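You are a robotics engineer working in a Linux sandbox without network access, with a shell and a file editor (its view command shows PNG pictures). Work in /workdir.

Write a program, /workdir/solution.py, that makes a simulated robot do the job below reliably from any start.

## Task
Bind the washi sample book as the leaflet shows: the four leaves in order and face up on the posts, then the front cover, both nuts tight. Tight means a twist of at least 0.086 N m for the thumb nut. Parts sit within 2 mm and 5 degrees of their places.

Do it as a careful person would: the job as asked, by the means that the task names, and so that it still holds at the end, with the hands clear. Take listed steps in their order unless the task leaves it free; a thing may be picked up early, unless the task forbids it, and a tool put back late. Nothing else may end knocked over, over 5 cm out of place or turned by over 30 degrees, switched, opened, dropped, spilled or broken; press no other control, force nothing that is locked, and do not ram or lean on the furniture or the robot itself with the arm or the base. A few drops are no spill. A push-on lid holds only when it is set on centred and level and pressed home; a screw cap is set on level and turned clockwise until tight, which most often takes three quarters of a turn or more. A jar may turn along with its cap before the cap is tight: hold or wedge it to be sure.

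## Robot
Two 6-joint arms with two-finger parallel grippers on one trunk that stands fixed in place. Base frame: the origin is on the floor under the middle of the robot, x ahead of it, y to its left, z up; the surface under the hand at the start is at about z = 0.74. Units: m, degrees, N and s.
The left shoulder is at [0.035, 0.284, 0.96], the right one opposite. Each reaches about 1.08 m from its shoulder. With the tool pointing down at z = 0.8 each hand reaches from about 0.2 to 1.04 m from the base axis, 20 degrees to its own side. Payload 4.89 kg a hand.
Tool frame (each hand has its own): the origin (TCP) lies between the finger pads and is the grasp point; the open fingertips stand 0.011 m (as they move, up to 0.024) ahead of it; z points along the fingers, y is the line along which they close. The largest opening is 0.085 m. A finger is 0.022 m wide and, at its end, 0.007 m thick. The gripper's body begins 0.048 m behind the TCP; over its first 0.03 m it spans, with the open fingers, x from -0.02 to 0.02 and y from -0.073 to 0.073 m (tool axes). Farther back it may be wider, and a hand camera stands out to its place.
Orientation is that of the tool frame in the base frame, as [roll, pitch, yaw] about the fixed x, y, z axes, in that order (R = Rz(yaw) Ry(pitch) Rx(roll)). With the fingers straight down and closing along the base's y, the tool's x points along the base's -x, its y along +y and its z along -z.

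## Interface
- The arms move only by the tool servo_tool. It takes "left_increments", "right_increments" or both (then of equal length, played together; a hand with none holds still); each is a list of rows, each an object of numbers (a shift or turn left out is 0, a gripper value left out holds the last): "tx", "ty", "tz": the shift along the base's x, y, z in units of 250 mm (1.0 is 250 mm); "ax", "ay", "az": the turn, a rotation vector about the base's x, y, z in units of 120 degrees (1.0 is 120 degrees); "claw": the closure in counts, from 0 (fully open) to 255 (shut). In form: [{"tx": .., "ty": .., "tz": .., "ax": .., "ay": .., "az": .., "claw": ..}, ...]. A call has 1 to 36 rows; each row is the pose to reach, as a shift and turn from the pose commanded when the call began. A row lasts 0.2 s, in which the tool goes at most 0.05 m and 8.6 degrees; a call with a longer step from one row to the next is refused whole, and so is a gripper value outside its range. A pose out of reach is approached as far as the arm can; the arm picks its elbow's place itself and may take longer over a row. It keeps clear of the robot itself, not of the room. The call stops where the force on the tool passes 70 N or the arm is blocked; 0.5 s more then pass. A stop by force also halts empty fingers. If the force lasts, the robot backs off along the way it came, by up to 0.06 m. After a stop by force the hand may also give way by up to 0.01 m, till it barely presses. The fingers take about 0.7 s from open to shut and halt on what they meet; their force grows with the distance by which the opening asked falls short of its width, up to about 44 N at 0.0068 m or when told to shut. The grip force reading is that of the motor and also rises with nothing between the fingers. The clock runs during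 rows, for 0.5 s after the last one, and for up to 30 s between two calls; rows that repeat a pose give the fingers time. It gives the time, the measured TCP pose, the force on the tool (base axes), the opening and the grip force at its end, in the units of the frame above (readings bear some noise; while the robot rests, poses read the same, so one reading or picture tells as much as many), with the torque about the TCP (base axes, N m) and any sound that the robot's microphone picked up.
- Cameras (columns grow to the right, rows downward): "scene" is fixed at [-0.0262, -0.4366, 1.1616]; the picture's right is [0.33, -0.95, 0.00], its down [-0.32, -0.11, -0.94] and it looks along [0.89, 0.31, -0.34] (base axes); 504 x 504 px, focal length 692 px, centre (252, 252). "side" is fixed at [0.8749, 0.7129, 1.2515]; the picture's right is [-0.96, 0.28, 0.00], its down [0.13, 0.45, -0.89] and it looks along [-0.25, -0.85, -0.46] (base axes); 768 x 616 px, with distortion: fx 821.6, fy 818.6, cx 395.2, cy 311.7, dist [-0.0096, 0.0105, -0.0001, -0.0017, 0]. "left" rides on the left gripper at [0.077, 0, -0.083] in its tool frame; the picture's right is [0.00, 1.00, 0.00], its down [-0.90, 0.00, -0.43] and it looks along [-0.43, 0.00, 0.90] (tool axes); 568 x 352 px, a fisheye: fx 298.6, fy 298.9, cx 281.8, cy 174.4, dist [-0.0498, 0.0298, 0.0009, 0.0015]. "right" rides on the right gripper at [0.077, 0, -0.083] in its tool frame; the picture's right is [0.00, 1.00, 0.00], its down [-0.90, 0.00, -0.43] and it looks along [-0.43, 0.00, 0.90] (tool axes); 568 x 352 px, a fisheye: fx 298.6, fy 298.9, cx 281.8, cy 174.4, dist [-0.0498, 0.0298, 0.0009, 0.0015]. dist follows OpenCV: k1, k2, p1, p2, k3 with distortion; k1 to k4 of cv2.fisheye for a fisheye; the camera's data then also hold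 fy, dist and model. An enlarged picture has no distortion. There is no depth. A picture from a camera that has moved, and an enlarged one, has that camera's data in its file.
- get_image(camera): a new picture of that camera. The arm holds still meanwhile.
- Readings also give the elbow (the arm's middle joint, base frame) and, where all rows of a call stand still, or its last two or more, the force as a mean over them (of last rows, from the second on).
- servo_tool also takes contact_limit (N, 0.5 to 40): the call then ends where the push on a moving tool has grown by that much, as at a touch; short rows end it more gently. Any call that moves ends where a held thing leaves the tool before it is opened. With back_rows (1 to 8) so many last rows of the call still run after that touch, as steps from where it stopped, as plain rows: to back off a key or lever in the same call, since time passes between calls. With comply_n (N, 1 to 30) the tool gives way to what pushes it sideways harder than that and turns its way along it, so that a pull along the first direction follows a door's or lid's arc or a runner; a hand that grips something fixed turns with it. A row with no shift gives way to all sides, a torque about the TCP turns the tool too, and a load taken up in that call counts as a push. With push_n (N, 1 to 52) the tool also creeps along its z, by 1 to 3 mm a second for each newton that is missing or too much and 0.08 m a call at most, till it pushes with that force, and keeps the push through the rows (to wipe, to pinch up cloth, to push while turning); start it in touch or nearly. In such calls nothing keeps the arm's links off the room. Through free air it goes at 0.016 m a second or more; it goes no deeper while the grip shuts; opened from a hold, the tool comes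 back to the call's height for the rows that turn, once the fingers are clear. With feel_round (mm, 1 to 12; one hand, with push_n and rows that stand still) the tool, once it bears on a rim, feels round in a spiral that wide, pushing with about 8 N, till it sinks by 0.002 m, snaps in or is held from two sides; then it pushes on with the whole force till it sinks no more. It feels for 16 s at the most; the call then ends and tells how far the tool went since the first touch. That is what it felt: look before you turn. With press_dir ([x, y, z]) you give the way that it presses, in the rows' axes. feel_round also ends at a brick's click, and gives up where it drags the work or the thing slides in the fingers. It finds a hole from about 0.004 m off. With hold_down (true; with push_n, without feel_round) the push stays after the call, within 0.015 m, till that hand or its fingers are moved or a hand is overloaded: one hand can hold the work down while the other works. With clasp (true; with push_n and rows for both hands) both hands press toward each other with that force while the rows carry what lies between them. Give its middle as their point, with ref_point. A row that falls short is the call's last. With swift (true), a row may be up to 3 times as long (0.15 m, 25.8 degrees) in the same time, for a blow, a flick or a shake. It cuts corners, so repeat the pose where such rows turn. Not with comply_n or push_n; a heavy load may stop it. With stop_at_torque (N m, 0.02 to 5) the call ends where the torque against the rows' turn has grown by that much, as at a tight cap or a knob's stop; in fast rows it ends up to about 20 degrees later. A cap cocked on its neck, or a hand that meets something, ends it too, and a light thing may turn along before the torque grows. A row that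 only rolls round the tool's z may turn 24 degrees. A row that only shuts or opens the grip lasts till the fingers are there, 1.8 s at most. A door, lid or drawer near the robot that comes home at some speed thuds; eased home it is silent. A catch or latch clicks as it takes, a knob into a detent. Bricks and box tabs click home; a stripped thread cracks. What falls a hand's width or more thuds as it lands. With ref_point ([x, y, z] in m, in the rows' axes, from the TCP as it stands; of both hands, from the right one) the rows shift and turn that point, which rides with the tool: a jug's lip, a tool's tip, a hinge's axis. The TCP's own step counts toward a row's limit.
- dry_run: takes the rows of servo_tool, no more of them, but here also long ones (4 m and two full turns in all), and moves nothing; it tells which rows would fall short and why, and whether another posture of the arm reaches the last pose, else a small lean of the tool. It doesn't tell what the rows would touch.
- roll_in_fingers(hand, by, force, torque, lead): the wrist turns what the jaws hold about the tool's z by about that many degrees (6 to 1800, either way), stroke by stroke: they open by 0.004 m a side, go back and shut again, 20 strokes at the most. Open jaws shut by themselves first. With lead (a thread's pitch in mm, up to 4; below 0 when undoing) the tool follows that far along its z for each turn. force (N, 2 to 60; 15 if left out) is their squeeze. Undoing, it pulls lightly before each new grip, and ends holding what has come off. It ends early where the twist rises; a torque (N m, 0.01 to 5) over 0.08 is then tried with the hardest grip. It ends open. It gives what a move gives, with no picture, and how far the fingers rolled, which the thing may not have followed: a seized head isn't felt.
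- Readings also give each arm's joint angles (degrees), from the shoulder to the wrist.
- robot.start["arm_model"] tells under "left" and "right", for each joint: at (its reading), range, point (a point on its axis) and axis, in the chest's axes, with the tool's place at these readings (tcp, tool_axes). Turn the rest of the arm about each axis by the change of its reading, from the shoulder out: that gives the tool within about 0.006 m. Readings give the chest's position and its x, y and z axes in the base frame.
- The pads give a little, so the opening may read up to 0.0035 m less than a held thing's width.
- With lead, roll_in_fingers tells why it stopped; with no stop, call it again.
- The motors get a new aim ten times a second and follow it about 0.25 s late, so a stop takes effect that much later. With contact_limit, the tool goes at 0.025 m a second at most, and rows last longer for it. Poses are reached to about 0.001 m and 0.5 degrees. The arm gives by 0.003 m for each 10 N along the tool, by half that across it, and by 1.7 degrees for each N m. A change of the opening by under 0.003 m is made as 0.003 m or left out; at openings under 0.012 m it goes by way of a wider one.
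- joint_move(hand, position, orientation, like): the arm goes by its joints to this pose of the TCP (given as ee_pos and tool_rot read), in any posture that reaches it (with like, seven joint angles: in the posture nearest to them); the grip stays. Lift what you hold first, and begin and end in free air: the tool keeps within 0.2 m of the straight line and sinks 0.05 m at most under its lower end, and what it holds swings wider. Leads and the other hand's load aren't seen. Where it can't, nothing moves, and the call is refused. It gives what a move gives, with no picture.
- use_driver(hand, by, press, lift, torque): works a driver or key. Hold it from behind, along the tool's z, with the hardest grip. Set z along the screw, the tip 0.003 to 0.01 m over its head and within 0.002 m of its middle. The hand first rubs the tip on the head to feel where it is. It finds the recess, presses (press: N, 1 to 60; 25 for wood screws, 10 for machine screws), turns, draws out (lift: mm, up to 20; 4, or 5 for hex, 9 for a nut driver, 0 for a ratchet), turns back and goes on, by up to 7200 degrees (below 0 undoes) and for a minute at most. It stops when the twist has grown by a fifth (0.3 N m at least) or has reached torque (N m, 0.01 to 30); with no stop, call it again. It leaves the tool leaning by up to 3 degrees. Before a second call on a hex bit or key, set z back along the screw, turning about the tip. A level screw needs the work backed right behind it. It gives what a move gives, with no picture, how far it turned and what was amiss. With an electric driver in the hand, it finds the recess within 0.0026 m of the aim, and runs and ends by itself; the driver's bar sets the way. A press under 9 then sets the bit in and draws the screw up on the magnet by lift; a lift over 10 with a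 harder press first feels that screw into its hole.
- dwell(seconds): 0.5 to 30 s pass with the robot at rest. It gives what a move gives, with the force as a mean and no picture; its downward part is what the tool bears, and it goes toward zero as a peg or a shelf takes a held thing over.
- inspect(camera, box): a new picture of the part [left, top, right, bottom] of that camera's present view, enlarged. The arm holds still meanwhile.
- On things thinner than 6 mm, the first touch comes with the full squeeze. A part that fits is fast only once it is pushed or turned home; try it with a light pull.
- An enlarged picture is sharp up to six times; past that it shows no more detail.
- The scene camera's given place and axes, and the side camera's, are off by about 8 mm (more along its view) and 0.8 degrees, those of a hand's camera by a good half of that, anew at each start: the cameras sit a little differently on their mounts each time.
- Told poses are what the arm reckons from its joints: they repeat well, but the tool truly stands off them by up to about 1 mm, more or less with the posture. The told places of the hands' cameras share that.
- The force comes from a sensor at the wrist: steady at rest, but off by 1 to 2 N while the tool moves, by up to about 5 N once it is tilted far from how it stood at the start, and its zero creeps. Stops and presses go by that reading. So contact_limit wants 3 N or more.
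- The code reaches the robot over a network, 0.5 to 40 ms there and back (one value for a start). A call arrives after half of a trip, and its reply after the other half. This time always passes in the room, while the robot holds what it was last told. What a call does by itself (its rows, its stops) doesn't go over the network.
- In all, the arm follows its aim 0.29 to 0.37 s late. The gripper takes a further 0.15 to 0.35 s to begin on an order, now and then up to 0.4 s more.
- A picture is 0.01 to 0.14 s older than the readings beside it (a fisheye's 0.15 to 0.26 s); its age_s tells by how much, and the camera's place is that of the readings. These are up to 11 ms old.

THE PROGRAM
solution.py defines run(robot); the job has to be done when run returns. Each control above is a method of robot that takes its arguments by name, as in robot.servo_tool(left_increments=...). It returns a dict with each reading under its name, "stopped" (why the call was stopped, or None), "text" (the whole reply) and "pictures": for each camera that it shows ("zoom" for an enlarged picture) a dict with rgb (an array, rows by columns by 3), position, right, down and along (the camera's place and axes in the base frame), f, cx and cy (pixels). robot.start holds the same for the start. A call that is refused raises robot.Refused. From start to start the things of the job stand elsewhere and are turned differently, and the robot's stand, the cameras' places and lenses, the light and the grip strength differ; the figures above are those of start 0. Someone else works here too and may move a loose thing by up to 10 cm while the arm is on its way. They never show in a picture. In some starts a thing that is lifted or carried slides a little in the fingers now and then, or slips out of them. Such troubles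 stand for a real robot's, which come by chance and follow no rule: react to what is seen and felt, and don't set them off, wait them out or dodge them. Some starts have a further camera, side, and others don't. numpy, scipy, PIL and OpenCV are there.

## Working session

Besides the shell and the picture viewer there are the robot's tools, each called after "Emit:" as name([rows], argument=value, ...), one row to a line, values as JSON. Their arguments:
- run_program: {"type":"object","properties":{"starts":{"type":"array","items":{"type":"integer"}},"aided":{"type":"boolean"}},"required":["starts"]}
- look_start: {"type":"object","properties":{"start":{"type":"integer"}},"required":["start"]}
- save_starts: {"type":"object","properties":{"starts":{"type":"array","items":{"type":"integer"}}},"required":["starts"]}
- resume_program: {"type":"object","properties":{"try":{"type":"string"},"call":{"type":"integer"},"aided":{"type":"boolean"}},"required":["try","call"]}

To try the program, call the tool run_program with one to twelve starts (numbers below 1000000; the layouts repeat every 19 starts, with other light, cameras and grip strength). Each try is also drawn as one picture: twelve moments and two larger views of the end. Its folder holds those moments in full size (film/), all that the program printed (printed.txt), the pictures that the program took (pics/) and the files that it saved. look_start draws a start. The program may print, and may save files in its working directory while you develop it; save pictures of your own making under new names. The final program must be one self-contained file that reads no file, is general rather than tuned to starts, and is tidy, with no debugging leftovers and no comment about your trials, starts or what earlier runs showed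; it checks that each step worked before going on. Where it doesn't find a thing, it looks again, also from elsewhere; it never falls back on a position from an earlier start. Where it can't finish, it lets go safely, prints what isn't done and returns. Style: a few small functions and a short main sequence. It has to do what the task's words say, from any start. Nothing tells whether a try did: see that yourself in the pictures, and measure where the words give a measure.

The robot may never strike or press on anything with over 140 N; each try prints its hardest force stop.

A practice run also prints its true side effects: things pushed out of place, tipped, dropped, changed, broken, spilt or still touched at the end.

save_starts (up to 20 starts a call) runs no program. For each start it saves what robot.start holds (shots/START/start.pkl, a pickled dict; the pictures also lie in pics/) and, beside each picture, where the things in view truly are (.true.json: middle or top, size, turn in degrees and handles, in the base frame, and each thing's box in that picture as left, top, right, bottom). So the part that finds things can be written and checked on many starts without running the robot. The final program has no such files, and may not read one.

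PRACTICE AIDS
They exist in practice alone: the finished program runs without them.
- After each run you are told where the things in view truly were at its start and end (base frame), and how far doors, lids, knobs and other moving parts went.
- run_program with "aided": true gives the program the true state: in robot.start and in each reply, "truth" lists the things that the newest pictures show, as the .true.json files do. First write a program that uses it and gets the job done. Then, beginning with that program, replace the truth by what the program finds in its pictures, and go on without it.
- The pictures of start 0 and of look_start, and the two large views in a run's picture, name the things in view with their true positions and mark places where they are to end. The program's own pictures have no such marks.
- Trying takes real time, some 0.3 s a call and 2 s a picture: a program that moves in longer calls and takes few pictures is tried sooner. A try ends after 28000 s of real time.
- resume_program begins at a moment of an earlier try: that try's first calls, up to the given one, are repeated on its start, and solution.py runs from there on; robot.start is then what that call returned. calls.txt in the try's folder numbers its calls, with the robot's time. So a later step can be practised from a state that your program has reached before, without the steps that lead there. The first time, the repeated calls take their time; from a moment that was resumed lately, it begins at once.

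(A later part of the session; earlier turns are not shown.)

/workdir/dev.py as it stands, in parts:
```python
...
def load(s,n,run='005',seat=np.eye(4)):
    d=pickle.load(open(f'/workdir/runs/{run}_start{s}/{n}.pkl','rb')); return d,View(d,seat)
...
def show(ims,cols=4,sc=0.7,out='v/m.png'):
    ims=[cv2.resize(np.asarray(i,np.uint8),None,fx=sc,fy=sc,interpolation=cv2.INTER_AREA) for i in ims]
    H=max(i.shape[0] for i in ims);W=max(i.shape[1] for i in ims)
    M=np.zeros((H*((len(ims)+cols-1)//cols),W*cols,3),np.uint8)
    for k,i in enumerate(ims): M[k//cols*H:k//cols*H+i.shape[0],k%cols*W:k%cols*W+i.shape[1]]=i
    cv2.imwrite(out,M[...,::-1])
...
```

View /workdir/v/m.png

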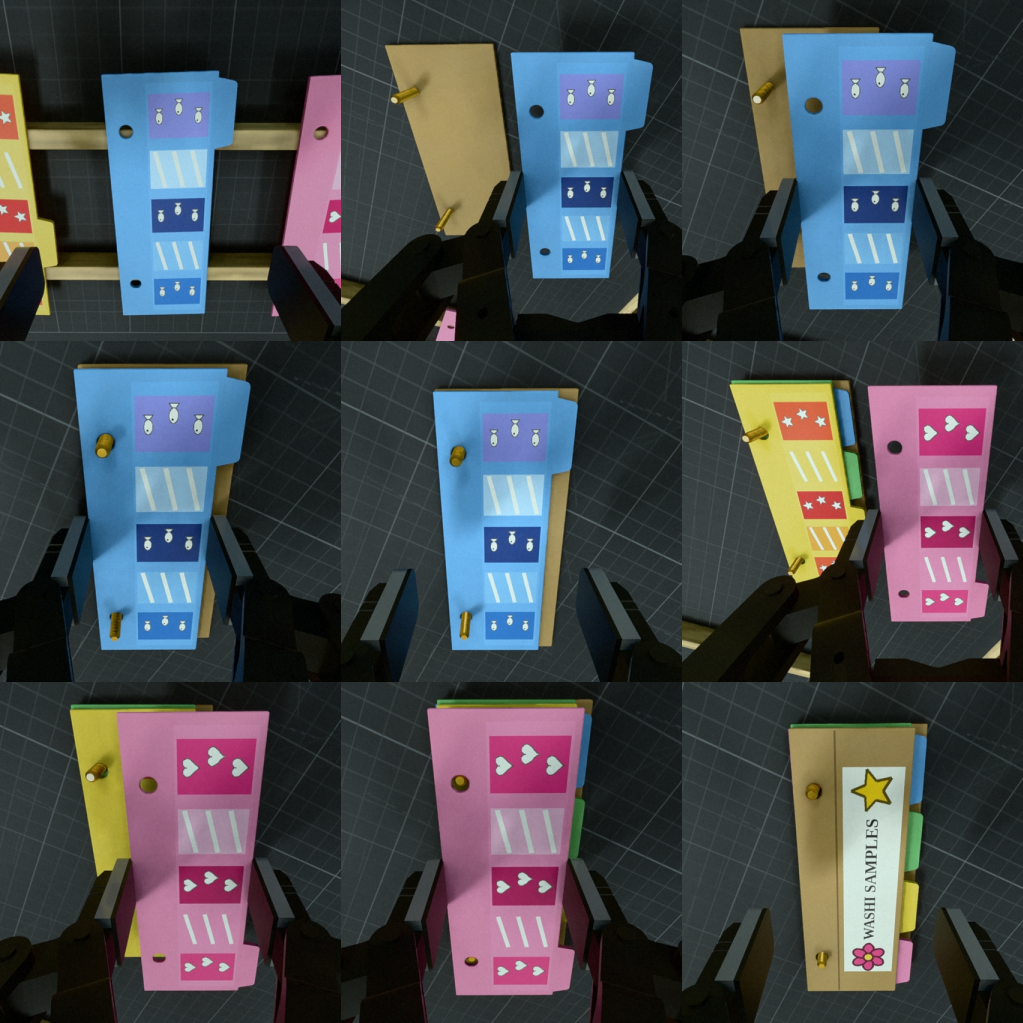

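```bash
cd /workdir && for r in 011 012 013; do echo "== $r"; grep -v '^{' runs/${r}_start1/log.txt | cut -c1-200 | head -50; done; python3 - <<'E'
from dev import *
fs=sorted(glob.glob('runs/008_start1/p0*.pkl'))+sorted(glob.glob('runs/01[123]_start1/p0*.pkl'))[:3]
print(fs)
show([pickle.load(open(f,'rb'))['rgb'] for f in fs],4,0.5)
E
```

```text
== 011
grip 283.6 (717.3 80.5 793.5 yaw -67.20 tilt 0.14) F [-0.7 -0.1 -0.1] T [ 0.03 -0.12  0.02] gap 0.0181 18.9
push 285.7 (717.5 80.6 793.3 yaw -67.20 tilt 0.14) F [-2.  -1.2  7.4] T [ 0.01 -0.04  0.02] gap 0.0181 18.4
turn 292.2 (717.8 81.1 792.6 yaw 123.00 tilt 0.22) F [-1.9 -1.4  5.9] T [ 0.05 -0.06  0.04] gap 0.0181 18.7
unpush 293.0 (717.0 80.2 792.8 yaw 123.00 tilt 0.32) F [-0.7 -0.2  0.3] T [ 0.06 -0.11  0.02] gap 0.0181 18.9
grip 303.4 (717.2 80.7 793.1 yaw -67.10 tilt 0.36) F [-0.3 -0.2  0. ] T [ 0.02 -0.06  0.02] gap 0.0175 19.2
push 305.4 (717.3 80.7 793.0 yaw -67.10 tilt 0.45) F [-2.  -1.   7.5] T [-0.02 -0.03  0.01] gap 0.0175 18.8
turn 313.9 (717.8 80.6 791.8 yaw 123.10 tilt 0.22) F [-1.5 -1.5  5.9] T [ 0.03 -0.04  0.03] gap 0.0173 18.0
unpush 314.8 (717.2 80.3 792.4 yaw 123.10 tilt 0.14) F [-0.3 -0.4 -0.6] T [ 0.09 -0.05  0.03] gap 0.0173 18.4
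grip 324.9 (716.9 80.3 793.3 yaw -67.10 tilt 0.22) F [ 0.  -0.5 -0.2] T [0.07 0.01 0.03] gap 0.0181 18.6
push 327.0 (717.1 80.4 793.1 yaw -67.10 tilt 0.28) F [-1.3 -1.5  7.4] T [0.08 0.05 0.04] gap 0.0181 18.3
turn 334.7 (717.7 81.9 792.3 yaw 123.00 tilt 0.28) F [-0.3  0.1  7.3] T [ 0.06 -0.1   0.03] gap 0.0181 18.6
unpush 335.6 (716.9 81.4 792.2 yaw 123.00 tilt 0.28) F [0.5 0.4 0.4] T [ 0.09 -0.11  0.03] gap 0.0181 18.3
grip 346.1 (717.0 81.0 792.3 yaw -67.20 tilt 0.22) F [-0.4 -0.2  0.1] T [ 0.02 -0.04  0.02] gap 0.0181 19.5
push 348.1 (717.3 81.1 792.1 yaw -67.20 tilt 0.28) F [-1.9 -1.3  7.6] T [0.03 0.01 0.01] gap 0.0181 19.1
turn 356.2 (717.7 80.7 791.3 yaw 123.20 tilt 0.30) F [-0.3  0.7  5.5] T [-0.04 -0.11  0.04] gap 0.0175 19.1
unpush 357.1 (717.7 80.7 791.7 yaw 123.20 tilt 0.10) F [-0.6  0.2 -0.1] T [-0.01 -0.1   0.01] gap 0.0175 19.1
grip 367.6 (717.2 80.9 792.2 yaw -66.90 tilt 0.22) F [-0.5 -0.1 -0.4] T [ 0.01 -0.03  0.02] gap 0.0175 19.4
push 369.7 (717.5 81.0 792.0 yaw -66.90 tilt 0.32) F [-1.9 -1.1  7.4] T [ 0.   -0.01  0.04] gap 0.0175 19.7
turn 376.2 (717.4 80.9 790.9 yaw 123.20 tilt 0.20) F [0.5 0.7 5.8] T [-0.04 -0.03  0.03] gap 0.0175 19.3
unpush 377.2 (716.8 80.3 791.5 yaw 123.10 tilt 0.22) F [-0.4  0.  -0.2] T [ 0.01 -0.06  0.02] gap 0.0175 19.4
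grip 387.5 (716.9 81.2 791.4 yaw -67.20 tilt 0.30) F [-0.5  0.   0.1] T [ 0.01 -0.04  0.01] gap 0.0181 19.1
push 389.6 (717.1 81.3 791.2 yaw -67.10 tilt 0.32) F [-1.9 -1.1  7.4] T [-0.01 -0.01  0.01] gap 0.0181 18.8
turn 400.1 (717.7 80.7 790.5 yaw 123.10 tilt 0.14) F [-1.6 -1.2  5.7] T [-0.05 -0.02  0.03] gap 0.0181 19.5
unpush 401.0 (716.8 80.2 790.9 yaw 123.00 tilt 0.14) F [-0.3 -0.1  0. ] T [ 0.03 -0.06  0.02] gap 0.0181 19.2
grip 411.5 (717.4 81.0 790.9 yaw -67.20 tilt 0.20) F [-0.6 -0.3 -0.3] T [ 0.04 -0.06  0.03] gap 0.0181 18.5
push 413.6 (717.6 81.1 790.8 yaw -67.20 tilt 0.20) F [-1.5 -0.9  5.4] T [ 0.01 -0.02  0.02] gap 0.0181 18.8
turn 420.1 (717.3 81.3 789.6 yaw 123.00 tilt 0.20) F [0.3 0.5 5.6] T [ 0.02 -0.07  0.04] gap 0.0175 18.1
unpush 421.0 (717.2 81.2 789.9 yaw 122.90 tilt 0.00) F [-0.6 -0.3  0. ] T [ 0.05 -0.1   0.02] gap 0.0175 18.3
grip 431.1 (717.3 80.7 790.8 yaw -67.00 tilt 0.20) F [-0.4 -0.5  0.1] T [ 0.06 -0.03  0.03] gap 0.0181 18.9
push 433.2 (717.5 80.8 790.6 yaw -66.90 tilt 0.22) F [-2.  -1.2  7.5] T [ 0.02 -0.02  0.04] gap 0.0181 18.3
turn 439.6 (717.7 81.0 790.0 yaw 123.00 tilt 0.28) F [-1.7 -0.8  5.4] T [-0.01 -0.06  0.04] gap 0.0175 19.0
unpush 440.7 (716.9 80.3 790.1 yaw 123.00 tilt 0.36) F [-0.6  0.  -0.5] T [ 0.02 -0.09  0.02] gap 0.0175 19.2
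grip 450.8 (717.2 80.8 790.6 yaw -67.10 tilt 0.50) F [-0.2 -0.2  0. ] T [ 0.04 -0.03  0.02] gap 0.0181 19.3
push 452.9 (717.4 81.0 790.6 yaw -67.10 tilt 0.50) F [-1.9 -1.2  7.8] T [ 0.02 -0.02  0.01] gap 0.0181 18.9
turn 462.6 (717.5 80.9 789.3 yaw 123.20 tilt 0.22) F [-1.4 -1.1  6.5] T [-0.03 -0.02  0.05] gap 0.0181 18.7
unpush 463.4 (717.0 80.5 789.8 yaw 123.10 tilt 0.22) F [-0.2 -0.5  0. ] T [ 0.08 -0.03  0.03] gap 0.0181 18.9
  pic 1 rolled 465.3
== 012
grip 475.4 (717.0 80.7 789.8 yaw 7.70 tilt 0.22) F [-0.7  0.   0. ] T [ 0.02 -0.07  0.02] gap 0.0181 29.9
   STOP right 477.9 None off [0.3 0.2 7.8] F [-2.6 -1.3 12.6]
push 477.9 (717.5 81.0 789.5 yaw 7.70 tilt 0.32) F [-2.6 -1.3 12.6] T [-0.06  0.06  0.01] gap 0.0181 29.9
turn 5 479.0 (717.7 81.1 789.2 yaw 3.00 tilt 0.41) F [-2.6 -1.4 12.2] T [-0.03  0.02  0.04] gap 0.0181 29.0
turn 10 480.2 (717.7 81.2 789.0 yaw -2.10 tilt 0.41) F [-0.6 -1.7 12.8] T [ 0.   -0.11  0.  ] gap 0.0181 29.1
turn 15 481.3 (717.9 81.2 788.9 yaw -7.20 tilt 0.28) F [-1.1 -0.1 12.6] T [-0.05  0.01  0.04] gap 0.0181 30.0
turn 20 482.3 (717.9 81.4 788.8 yaw -12.20 tilt 0.20) F [-0.2 -1.6 12.8] T [ 0.03 -0.07  0.03] gap 0.0181 29.6
turn 25 483.4 (718.0 81.3 788.5 yaw -17.20 tilt 0.36) F [-0.2 -1.1 12.7] T [-0.03 -0.06  0.03] gap 0.0181 28.4
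turn 30 484.5 (718.1 81.4 788.5 yaw -21.90 tilt 0.32) F [-1.5 -0.2 13. ] T [ 0.02 -0.02  0.04] gap 0.0181 29.7
turn 35 485.6 (718.1 81.4 788.4 yaw -27.00 tilt 0.20) F [-0.2 -1.7 10.5] T [ 0.05 -0.17  0.04] gap 0.0181 29.6
turn 40 486.7 (718.1 81.4 788.4 yaw -31.90 tilt 0.41) F [-0.6 -0.2 11.2] T [0.02 0.04 0.04] gap 0.0181 29.9
turn 45 487.7 (718.1 81.4 788.3 yaw -37.20 tilt 0.45) F [-0.9 -0.1 11.2] T [ 0.02 -0.02  0.03] gap 0.0181 29.4
turn 50 488.8 (718.2 81.3 788.2 yaw -42.00 tilt 0.41) F [-1.2  0.  10.7] T [-0.03 -0.09  0.04] gap 0.0181 29.2
turn 55 489.9 (718.0 81.4 788.1 yaw -47.00 tilt 0.50) F [ 0.3 -1.5 10.9] T [ 0.02 -0.05  0.04] gap 0.0181 29.5
turn 60 491.0 (718.0 81.5 788.1 yaw -52.10 tilt 0.41) F [-1.2  0.1 11.2] T [-0.01 -0.08  0.03] gap 0.0181 29.6
turn 65 492.1 (718.2 81.5 788.0 yaw -57.10 tilt 0.22) F [-1.2 -0.1 11.1] T [ 0.05 -0.06  0.03] gap 0.0181 29.0
turn 70 493.1 (718.1 81.2 788.0 yaw -62.30 tilt 0.50) F [-0.8  0.  11. ] T [-0.01 -0.05  0.03] gap 0.0181 29.8
turn 75 494.2 (718.1 81.3 788.0 yaw -67.20 tilt 0.54) F [-0.7  0.  11.2] T [ 0.02 -0.01  0.04] gap 0.0181 29.3
turn 80 495.3 (718.1 81.3 787.9 yaw -72.10 tilt 0.45) F [-0.6  0.6 10.9] T [-0.07  0.01  0.05] gap 0.0181 29.3
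turn 85 496.4 (718.2 81.3 787.8 yaw -77.20 tilt 0.36) F [-0.8  0.1 10.2] T [-0.05 -0.08  0.04] gap 0.0181 28.4
turn 90 497.4 (717.9 81.3 787.7 yaw -82.20 tilt 0.64) F [ 0.6 -1.5 11. ] T [ 0.05 -0.02  0.04] gap 0.0181 29.1
turn 95 498.5 (717.9 81.4 787.7 yaw -87.00 tilt 0.58) F [-0.4  0.2 10.5] T [0.   0.03 0.05] gap 0.0181 29.7
turn 100 499.6 (718.0 81.3 787.6 yaw -92.10 tilt 0.64) F [-0.8 -0.1 11.2] T [ 0.04 -0.02  0.04] gap 0.0181 28.6
turn 105 500.7 (717.9 81.2 787.6 yaw -97.00 tilt 0.50) F [-0.4  0.6  8.8] T [ 0.   -0.02  0.05] gap 0.0181 29.3
turn 110 501.8 (717.9 81.1 787.5 yaw -102.20 tilt 0.67) F [-0.6  0.5  8.3] T [-0.02 -0.06  0.04] gap 0.0181 29.2
turn 115 502.9 (717.8 81.2 787.5 yaw -107.10 tilt 0.50) F [ 0.7 -1.2  8.5] T [ 0.08 -0.1   0.03] gap 0.0181 29.0
turn 120 503.9 (717.7 81.2 787.5 yaw -112.10 tilt 0.58) F [-0.3  0.5  8.7] T [ 0.06 -0.04  0.03] gap 0.0181 29.1
turn 125 505.0 (717.6 81.3 787.4 yaw -116.90 tilt 0.72) F [-0.8  0.5  8.5] T [-0.01 -0.07  0.04] gap 0.0181 29.0
turn 130 506.1 (717.7 81.2 787.4 yaw -122.10 tilt 0.45) F [-0.2  0.1  9. ] T [ 0.09 -0.02  0.04] gap 0.0181 28.8
turn 135 507.2 (717.6 81.1 787.3 yaw -126.90 tilt 0.63) F [0.  0.  9.1] T [0.06 0.03 0.04] gap 0.0181 28.8
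turn 140 508.2 (717.6 81.1 787.3 yaw -132.20 tilt 0.54) F [-0.3  0.   8.4] T [ 0.12 -0.06  0.04] gap 0.0181 29.1
turn 145 509.3 (717.6 81.1 787.2 yaw -137.00 tilt 0.80) F [ 0.9 -1.2  8.8] T [ 0.02 -0.03  0.04] gap 0.0181 28.8
turn 150 510.4 (717.6 81.2 787.2 yaw -142.20 tilt 0.70) F [-1.   0.1  8.7] T [ 0.06 -0.11  0.04] gap 0.0181 28.9
turn 155 511.5 (717.6 81.1 787.1 yaw -147.00 tilt 0.90) F [-0.8  0.3  8.7] T [ 0.   -0.05  0.03] gap 0.0181 28.5
turn 160 512.6 (717.6 81.1 787.1 yaw -151.90 tilt 0.61) F [-0.4 -0.1  9.1] T [ 0.14 -0.06  0.04] gap 0.0181 28.8
turn 165 513.6 (717.8 81.3 787.0 yaw -157.30 tilt 0.40) F [-0.8 -2.1  9.6] T [-0.06 -0.07  0.04] gap 0.0175 29.0
turn 170 514.7 (717.7 81.2 786.9 yaw -161.80 tilt 0.70) F [-0.5  0.5  8.6] T [ 0.01 -0.04  0.02] gap 0.0175 28.9
turn 175 516.0 (717.7 81.2 786.8 yaw -167.10 tilt 0.72) F [-1.1  0.4  8.6] T [ 0.03 -0.14  0.02] gap 0.0175 28.9
turn 180 517.1 (717.8 81.2 786.8 yaw -172.10 tilt 0.54) F [-0.2  0.5  8.9] T [ 0.04 -0.05  0.03] gap 0.0175 28.8
turn 185 518.2 (717.6 81.2 786.8 yaw -177.00 tilt 0.95) F [ 0.5 -0.7  8.5] T [-0.08 -0.04  0.04] gap 0.0175 28.7
turn 190 519.2 (717.6 81.2 786.7 yaw 177.70 tilt 0.72) F [-0.5  0.3  9.4] T [ 0.03 -0.01  0.05] gap 0.0175 27.9
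turn 195 520.3 (717.6 81.3 786.7 yaw 173.00 tilt 0.76) F [-0.7  0.9  8.7] T [-0.03 -0.05  0.04] gap 0.0175 28.9
turn 200 521.4 (717.7 81.3 786.6 yaw 167.70 tilt 0.64) F [-0.5  0.9  9.3] T [-0.01 -0.04  0.03] gap 0.0175 28.4
turn 205 522.5 (717.6 81.3 786.6 yaw 163.10 tilt 0.72) F [-0.2  2.   7.1] T [-0.13 -0.09  0.05] gap 0.0175 28.3
turn 210 523.6 (717.7 81.3 786.6 yaw 158.00 tilt 0.71) F [0.8 1.1 6.8] T [-0.12 -0.01  0.06] gap 0.0175 29.2
turn 215 524.6 (717.7 81.3 786.6 yaw 152.80 tilt 0.78) F [0.2 1.1 7.1] T [0.   0.   0.05] gap 0.0175 28.6
turn 220 525.7 (717.7 81.3 786.5 yaw 147.90 tilt 0.64) F [0.2 1.1 7.1] T [ 0.04 -0.05  0.06] gap 0.0175 28.6
turn 225 526.8 (717.7 81.4 786.5 yaw 143.00 tilt 0.64) F [0.5 1.2 7.1] T [0.03 0.03 0.06] gap 0.0175 28.5
turn 230 527.9 (717.8 81.3 786.5 yaw 138.00 tilt 0.64) F [0.2 1.1 6.7] T [ 0.02 -0.03  0.05] gap 0.0175 28.9
turn 235 529.0 (717.8 81.3 786.5 yaw 133.00 tilt 0.64) F [0.4 1.3 7.3] T [ 0.01 -0.01  0.06] gap 0.0175 28.2
== 013
grip 474.1 (716.9 80.7 791.3 yaw -52.00 tilt 0.28) F [-0.4  0.1 -0.7] T [ 0.   -0.07  0.02] gap 0.0181 34.0
   STOP right 475.9 None off [0.1 0.1 6.6] F [-3.1 -1.6 12.4]
push 475.9 (717.3 80.9 791.1 yaw -52.00 tilt 0.28) F [-3.1 -1.6 12.4] T [-0.08  0.06  0.01] gap 0.0181 33.6
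   STOP right 478.8 None off [0.4 0.6 5.9] F [-1.  -0.3 10.9]
turn 200 478.8 (717.6 81.4 790.4 yaw 107.80 tilt 0.36) F [-1.  -0.3 10.9] T [ 0.02 -0.03  0.03] gap 0.0181 33.7
      truth [('back ', -112.0, 0.758), ('thumb', -42.0, 0.767), ('thumb', -31.0, 0.753)]
unpush 479.7 (716.8 80.8 791.1 yaw 107.80 tilt 0.28) F [-0.5 -0.4 -0.3] T [ 0.07 -0.09  0.02] gap 0.0181 33.7
      truth [('back ', -113.0, 0.758), ('thumb', -42.0, 0.767), ('thumb', -31.0, 0.753)]
grip 488.2 (716.8 80.7 791.2 yaw -122.20 tilt 0.28) F [-0.2  0.1  0.1] T [-0.01 -0.02  0.04] gap 0.0175 34.1
   STOP right 490.1 None off [-0.1  0.   6.5] F [-2.6 -1.7 11.1]
push 490.1 (717.1 80.8 791.0 yaw -122.10 tilt 0.22) F [-2.6 -1.7 11.1] T [0.   0.03 0.04] gap 0.0175 33.9
   STOP right 491.1 None off [0.  0.1 6.6] F [-3.8 -2.4 11.3]
turn 205 491.1 (717.2 80.9 791.1 yaw -127.10 tilt 0.10) F [-3.8 -2.4 11.3] T [ 0.03 -0.03  0.03] gap 0.0175 33.2
      truth [('back ', -113.0, 0.758), ('thumb', -47.0, 0.767), ('thumb', -31.0, 0.753)]
   STOP right 492.2 None off [0.  0.1 6.6] F [-3.8 -2.1 11.3]
turn 210 492.2 (717.2 80.9 791.1 yaw -132.30 tilt 0.10) F [-3.8 -2.1 11.3] T [-0.06  0.    0.04] gap 0.0175 34.4
   STOP right 493.3 None off [-0.1  0.1  6.6] F [-3.7 -2.3 11.8]
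turn 215 493.3 (717.1 80.9 791.1 yaw -136.90 tilt 0.14) F [-3.7 -2.3 11.8] T [-0.04  0.02  0.03] gap 0.0175 33.4
      truth [('back ', -113.0, 0.758), ('thumb', -57.0, 0.767), ('thumb', -31.0, 0.753)]
   STOP right 494.4 None off [-0.1  0.1  6.5] F [-3.6 -2.2 11.2]
turn 220 494.4 (717.1 80.9 791.0 yaw -142.00 tilt 0.22) F [-3.6 -2.2 11.2] T [-0.05  0.07  0.04] gap 0.0175 33.5
   STOP right 495.5 None off [0.  0.2 6.5] F [-3.4 -2.  11.2]
turn 225 495.5 (717.2 81.0 791.0 yaw -147.30 tilt 0.14) F [-3.4 -2.  11.2] T [-0.05  0.04  0.04] gap 0.0175 33.5
      truth [('back ', -113.0, 0.758), ('thumb', -67.0, 0.767), ('thumb', -31.0, 0.753)]
   STOP right 496.6 None off [-0.1  0.2  6.5] F [-3.8 -1.8 11.2]
turn 230 496.6 (717.1 81.0 791.0 yaw -152.00 tilt 0.14) F [-3.8 -1.8 11.2] T [-0.09  0.02  0.03] gap 0.0175 33.9
   STOP right 497.7 None off [-0.1  0.2  6.5] F [-4.  -1.9 10.8]
turn 235 497.7 (717.1 81.0 791.0 yaw -157.00 tilt 0.22) F [-4.  -1.9 10.8] T [-0.08 -0.01  0.03] gap 0.0175 33.8
      truth [('back ', -113.0, 0.758), ('thumb', -77.0, 0.767), ('thumb', -31.0, 0.753)]
   STOP right 498.8 None off [0.  0.3 6.4] F [-4.  -2.1 11.3]
turn 240 498.8 (717.2 81.1 790.9 yaw -162.20 tilt 0.10) F [-4.  -2.1 11.3] T [-0.02 -0.02  0.04] gap 0.0175 33.8
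   STOP right 499.9 None off [0.  0.3 6.4] F [-3.3 -2.4 11.2]
turn 245 499.9 (717.2 81.1 790.9 yaw -167.00 tilt 0.20) F [-3.3 -2.4 11.2] T [0.03 0.11 0.03] gap 0.0175 33.9
      truth [('back ', -112.0, 0.758), ('thumb', -87.0, 0.767), ('thumb', -31.0, 0.753)]
   STOP right 501.0 None off [0.  0.3 6.4] F [-3.7 -2.  11.9]
turn 250 501.0 (717.2 81.1 790.9 yaw -171.80 tilt 0.30) F [-3.7 -2.  11.9] T [-0.06  0.06  0.04] gap 0.0175 33.5
      truth [('back ', -112.0, 0.758), ('thumb', -92.0, 0.767), ('thumb', -31.0, 0.753)]
unpush 501.9 (717.2 81.1 791.2 yaw -171.90 tilt 0.30) F [-0.5 -0.2  0.2] T [ 0.05 -0.08  0.02] gap 0.0175 33.6
      truth [('back ', -113.0, 0.758), ('thumb', -93.0, 0.767), ('thumb', -31.0, 0.753)]
grip 508.6 (717.2 80.9 792.0 yaw -122.20 tilt 0.14) F [-0.7 -0.3 -0.8] T [ 0.06 -0.08  0.02] gap 0.0181 34.2
   STOP right 510.4 None off [0.  0.1 7.5] F [-3.9 -2.7 12.6]
push 510.4 (717.2 80.9 792.0 yaw -122.20 tilt 0.10) F [-3.9 -2.7 12.6] T [0.   0.06 0.02] gap 0.0181 33.7
   STOP right 511.5 None off [-0.1  0.1  7.4] F [-4.7 -2.3 13.3]
turn 255 511.5 (717.1 80.9 791.9 yaw -127.10 tilt 0.22) F [-4.7 -2.3 13.3] T [-0.04 -0.05  0.02] gap 0.0181 33.2
      truth [('back ', -113.0, 0.758), ('thumb', -98.0, 0.767), ('thumb', -31.0, 0.753)]
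   STOP right 512.6 None off [-0.1  0.1  7.4] F [-4.3 -3.1 13.6]
turn 260 512.6 (717.1 80.9 791.9 yaw -132.10 tilt 0.28) F [-4.3 -3.1 13.6] T [0.04 0.04 0.04] gap 0.0181 34.2
   STOP right 513.7 None off [0.  0.1 7.3] F [-4.  -2.5 13.8]
turn 265 513.7 (717.2 80.9 791.8 yaw -137.30 tilt 0.00) F [-4.  -2.5 13.8] T [-0.05  0.    0.05] gap 0.0181 33.8
      truth [('back ', -113.0, 0.758), ('thumb', -108.0, 0.767), ('thumb', -31.0, 0.753)]
['runs/008_start1/p001_nut.pkl', 'runs/008_start1/p002_nut2.pkl', 'runs/008_start1/p003_inhand.pkl', 'runs/008_start1/p004_book.pkl', 'runs/008_start1/p005_post.pkl', 'runs/008_start1/p006_both.pkl', 'runs/008_start1/p007_over.pkl', 'runs/008_start1/p008_down.pkl', 'runs/008_start1/p009_rolled.pkl', 'runs/011_start1/p001_rolled.pkl', 'runs/012_start1/p001_rolled.pkl']
```

View /workdir/v/m.png

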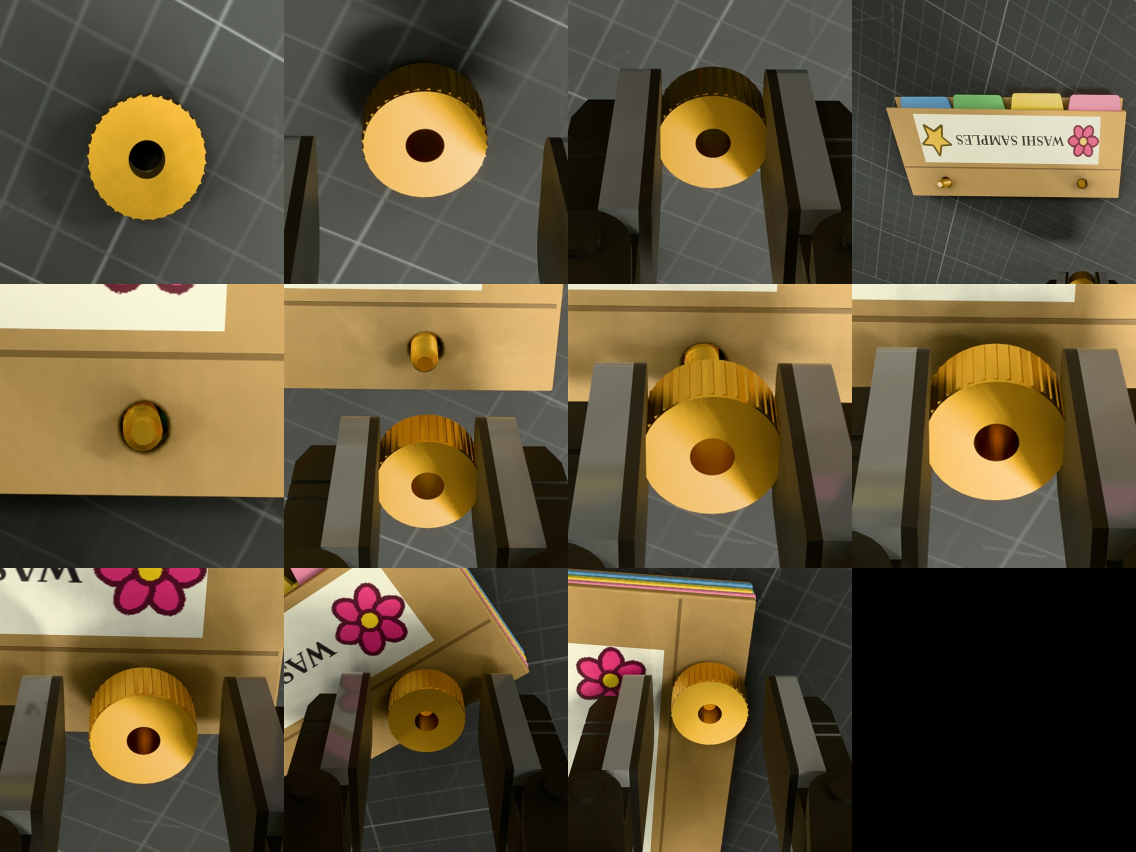

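```bash
cd /workdir && grep -v '^{' runs/013_start1/log.txt | grep -v STOP | cut -c1-150 | tail -n +32 | head -90
```

```text
turn 265 513.7 (717.2 80.9 791.8 yaw -137.30 tilt 0.00) F [-4.  -2.5 13.8] T [-0.05  0.    0.05] gap 0.0181 33.8
      truth [('back ', -113.0, 0.758), ('thumb', -108.0, 0.767), ('thumb', -31.0, 0.753)]
turn 270 514.8 (717.2 80.9 791.8 yaw -141.90 tilt 0.10) F [-3.8 -3.  13. ] T [0.01 0.08 0.05] gap 0.0181 33.3
turn 275 515.9 (717.2 81.0 791.8 yaw -146.80 tilt 0.22) F [-4.5 -2.4 13.4] T [-0.07 -0.01  0.08] gap 0.0181 33.5
      truth [('back ', -113.0, 0.758), ('thumb', -117.0, 0.767), ('thumb', -31.0, 0.753)]
turn 280 517.0 (717.3 81.1 791.7 yaw -152.10 tilt 0.36) F [-3.7 -2.1 13. ] T [-0.05  0.04  0.1 ] gap 0.0181 34.4
turn 285 518.0 (717.5 81.1 790.9 yaw -156.90 tilt 0.30) F [-3.2 -1.4 12.3] T [-0.08 -0.02  0.07] gap 0.0181 34.0
      truth [('back ', -113.0, 0.758), ('thumb', -122.0, 0.767), ('thumb', -31.0, 0.753)]
turn 290 519.1 (717.5 81.0 790.5 yaw -162.00 tilt 0.36) F [-0.9 -0.1 10.3] T [ 0.01 -0.03  0.07] gap 0.0175 33.6
turn 295 520.3 (717.6 81.0 790.0 yaw -167.20 tilt 0.30) F [ 0.4 -1.6  9.1] T [-0.03 -0.15  0.  ] gap 0.0175 33.8
      truth [('back ', -113.0, 0.758), ('thumb', -124.0, 0.767), ('thumb', -31.0, 0.753)]
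turn 300 521.4 (717.7 81.1 789.7 yaw -172.30 tilt 0.28) F [-0.2 -1.8  8.9] T [ 0.04 -0.14  0.03] gap 0.0173 34.1
      truth [('back ', -113.0, 0.758), ('thumb', -128.0, 0.767), ('thumb', -31.0, 0.753)]
unpush 522.3 (716.1 81.2 791.1 yaw -172.20 tilt 0.10) F [-0.9  0.1  0.1] T [ 0.02 -0.14  0.02] gap 0.0173 34.1
      truth [('back ', -113.0, 0.758), ('thumb', -128.0, 0.767), ('thumb', -31.0, 0.753)]
grip 529.2 (717.0 80.9 791.5 yaw -122.20 tilt 0.20) F [-0.6  0.   0.1] T [ 0.03 -0.05  0.01] gap 0.0181 33.8
push 531.1 (717.0 80.9 791.5 yaw -122.20 tilt 0.10) F [-4.2 -2.3 13.5] T [-0.05  0.02  0.04] gap 0.0181 33.9
turn 305 532.2 (717.0 80.9 791.5 yaw -126.80 tilt 0.14) F [-4.6 -2.1 13.5] T [-0.12 -0.04  0.12] gap 0.0181 33.5
      truth [('back ', -113.0, 0.758), ('thumb', -132.0, 0.767), ('thumb', -31.0, 0.753)]
turn 310 533.3 (717.2 81.1 791.0 yaw -132.10 tilt 0.22) F [-3.9 -1.8 12.8] T [-0.03 -0.06  0.13] gap 0.0181 33.7
turn 315 534.3 (717.6 81.2 790.3 yaw -136.90 tilt 0.42) F [-2.  -0.5 10.9] T [ 0.05 -0.11  0.08] gap 0.0181 33.3
      truth [('back ', -113.0, 0.758), ('thumb', -134.0, 0.767), ('thumb', -31.0, 0.753)]
turn 320 535.5 (717.5 81.0 790.0 yaw -142.00 tilt 0.40) F [-0.9 -0.4 10.1] T [ 0.06 -0.01  0.08] gap 0.0175 33.8
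turn 325 536.5 (717.6 81.0 789.6 yaw -147.10 tilt 0.10) F [-1.   0.1  8.5] T [ 0.06 -0.12  0.1 ] gap 0.0175 34.2
      truth [('back ', -113.0, 0.758), ('thumb', -135.0, 0.767), ('thumb', -31.0, 0.753)]
turn 330 537.6 (717.7 80.7 789.1 yaw -152.20 tilt 0.20) F [ 0.7 -1.9  9.7] T [ 0.08 -0.06  0.11] gap 0.0175 33.7
turn 335 538.7 (717.7 80.6 789.0 yaw -156.90 tilt 0.28) F [ 0.6 -1.9  8.8] T [-0.03 -0.08  0.15] gap 0.0175 33.2
      truth [('back ', -113.0, 0.758), ('thumb', -140.0, 0.767), ('thumb', -31.0, 0.753)]
turn 340 539.8 (717.8 80.6 789.0 yaw -161.80 tilt 0.14) F [ 0.9 -0.9  7.1] T [ 0.02 -0.16  0.16] gap 0.0175 34.1
turn 345 540.9 (717.6 80.5 788.9 yaw -166.80 tilt 0.40) F [ 0.5 -1.5  7.4] T [ 0.07 -0.12  0.19] gap 0.0175 33.7
      truth [('back ', -113.0, 0.758), ('thumb', -148.0, 0.767), ('thumb', -31.0, 0.753)]
turn 350 542.0 (716.5 82.0 788.9 yaw -171.90 tilt 0.22) F [-1.6  2.1  7.8] T [ 0.01 -0.01  0.17] gap 0.0175 34.0
      truth [('back ', -118.0, 0.758), ('thumb', -153.0, 0.767), ('thumb', -31.0, 0.753)]
unpush 542.9 (716.5 80.4 791.3 yaw -172.30 tilt 0.28) F [-0.9 -0.3  0.3] T [ 0.06 -0.14  0.01] gap 0.0175 33.8
      truth [('back ', -118.0, 0.758), ('thumb', -153.0, 0.767), ('thumb', -31.0, 0.753)]
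grip 549.6 (716.7 80.6 791.6 yaw -122.10 tilt 0.28) F [-0.7 -0.1 -0.1] T [ 0.01 -0.03  0.03] gap 0.0181 34.2
push 551.4 (716.7 80.6 791.6 yaw -122.10 tilt 0.28) F [-3.7 -2.2 13.5] T [-0.07  0.12  0.01] gap 0.0181 33.8
turn 355 552.5 (716.8 80.9 790.9 yaw -127.20 tilt 0.00) F [-3.4 -1.3 12.2] T [-0.06  0.01  0.08] gap 0.0181 34.0
      truth [('back ', -118.0, 0.758), ('thumb', -153.0, 0.767), ('thumb', -31.0, 0.753)]
turn 360 553.6 (717.0 81.2 790.3 yaw -132.20 tilt 0.22) F [-3.5 -1.3 11.2] T [-0.05 -0.06  0.04] gap 0.0175 34.0
turn 365 554.7 (717.2 81.4 789.8 yaw -136.70 tilt 0.28) F [-2.9 -1.7 10.9] T [0.02 0.02 0.11] gap 0.0175 34.0
      truth [('back ', -118.0, 0.758), ('thumb', -153.0, 0.767), ('thumb', -31.0, 0.753)]
turn 370 555.8 (717.5 81.1 789.3 yaw -141.80 tilt 0.22) F [-1.1 -0.2  9.2] T [ 0.   -0.08  0.16] gap 0.0175 34.0
turn 375 556.9 (717.8 81.3 789.1 yaw -146.80 tilt 0.10) F [-0.7 -0.9  9.8] T [ 0.11 -0.02  0.18] gap 0.0175 33.4
      truth [('back ', -118.0, 0.758), ('thumb', -156.0, 0.767), ('thumb', -31.0, 0.753)]
turn 380 558.0 (717.5 81.3 788.8 yaw -151.80 tilt 0.30) F [-1.1  0.   8.5] T [ 0.04 -0.07  0.18] gap 0.0181 34.0
turn 385 559.1 (717.4 81.2 788.4 yaw -157.00 tilt 0.20) F [-0.6  0.2  7.7] T [ 0.08 -0.05  0.14] gap 0.0181 33.6
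      truth [('back ', -118.0, 0.758), ('thumb', -156.0, 0.767), ('thumb', -31.0, 0.753)]
turn 390 560.2 (717.7 81.1 788.0 yaw -162.20 tilt 0.20) F [-2.4 -1.5  8. ] T [ 0.05 -0.01  0.08] gap 0.0181 34.2
turn 395 561.3 (717.6 80.9 787.7 yaw -166.90 tilt 0.10) F [-0.4  0.2  5.8] T [ 0.12 -0.05  0.06] gap 0.0175 33.7
      truth [('back ', -118.0, 0.758), ('thumb', -156.0, 0.767), ('thumb', -31.0, 0.753)]
turn 400 562.4 (717.9 80.9 787.5 yaw -172.00 tilt 0.40) F [ 1.5 -0.6  5.7] T [ 0.04 -0.11  0.13] gap 0.0173 33.8
      truth [('back ', -118.0, 0.758), ('thumb', -156.0, 0.767), ('thumb', -31.0, 0.753)]
unpush 563.3 (716.4 81.0 791.1 yaw -172.20 tilt 0.20) F [-0.4 -0.8  0. ] T [ 0.13 -0.08  0.  ] gap 0.0173 33.7
      truth [('back ', -118.0, 0.758), ('thumb', -157.0, 0.767), ('thumb', -31.0, 0.753)]
grip 570.1 (716.8 81.1 791.2 yaw -122.30 tilt 0.20) F [-0.3 -0.4  0.6] T [0.03 0.   0.02] gap 0.0181 34.1
push 572.0 (716.8 81.1 791.2 yaw -122.30 tilt 0.14) F [-4.2 -2.8 14. ] T [-0.01  0.03  0.03] gap 0.0181 33.7
turn 405 573.1 (716.9 81.3 790.5 yaw -126.80 tilt 0.20) F [-3.6 -2.2 12.4] T [ 0.01 -0.05  0.11] gap 0.0181 33.4
      truth [('back ', -119.0, 0.758), ('thumb', -157.0, 0.767), ('thumb', -31.0, 0.753)]
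turn 410 574.2 (717.1 81.5 789.9 yaw -132.00 tilt 0.22) F [-3.3 -1.9 10.8] T [ 0.02 -0.09  0.09] gap 0.0181 33.7
turn 415 575.3 (717.3 81.4 789.5 yaw -137.00 tilt 0.10) F [-0.4  0.1  8.2] T [ 0.02 -0.05  0.03] gap 0.0175 33.5
      truth [('back ', -119.0, 0.758), ('thumb', -157.0, 0.767), ('thumb', -31.0, 0.753)]
turn 420 576.4 (717.4 81.2 789.1 yaw -141.90 tilt 0.10) F [-0.7 -0.1  9.3] T [ 0.05 -0.09  0.13] gap 0.0173 34.0
turn 425 577.5 (717.4 81.0 788.7 yaw -146.80 tilt 0.22) F [-0.1  0.   7.9] T [0.04 0.   0.21] gap 0.0175 34.4
      truth [('back ', -119.0, 0.758), ('thumb', -158.0, 0.767), ('thumb', -31.0, 0.753)]
turn 430 578.5 (717.3 81.1 788.5 yaw -152.00 tilt 0.41) F [-0.7 -0.3  6.7] T [ 0.07 -0.11  0.19] gap 0.0175 33.8
turn 435 579.6 (717.5 81.0 788.2 yaw -156.80 tilt 0.22) F [ 0.2 -0.2  7.1] T [ 0.07 -0.08  0.16] gap 0.0181 33.3
      truth [('back ', -119.0, 0.758), ('thumb', -159.0, 0.767), ('thumb', -31.0, 0.753)]
turn 440 580.7 (717.7 80.9 787.7 yaw -161.80 tilt 0.32) F [-0.4 -0.2  7.3] T [ 0.03 -0.07  0.12] gap 0.0181 33.7
turn 445 581.8 (718.1 81.0 787.5 yaw -167.00 tilt 0.20) F [ 1.8 -0.7  5.7] T [-0.04 -0.08  0.07] gap 0.0175 33.7
      truth [('back ', -119.0, 0.758), ('thumb', -160.0, 0.767), ('thumb', -31.0, 0.753)]
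turn 450 582.9 (717.6 80.7 787.2 yaw -172.10 tilt 0.22) F [ 1.  -1.4  5.7] T [ 0.   -0.09  0.1 ] gap 0.0175 34.2
      truth [('back ', -119.0, 0.758), ('thumb', -160.0, 0.767), ('thumb', -31.0, 0.753)]
unpush 583.8 (716.7 81.6 790.9 yaw -172.20 tilt 0.22) F [-0.1 -0.3  0. ] T [ 0.05 -0.04  0.01] gap 0.0175 33.7
      truth [('back ', -119.0, 0.758), ('thumb', -160.0, 0.767), ('thumb', -31.0, 0.753)]
```

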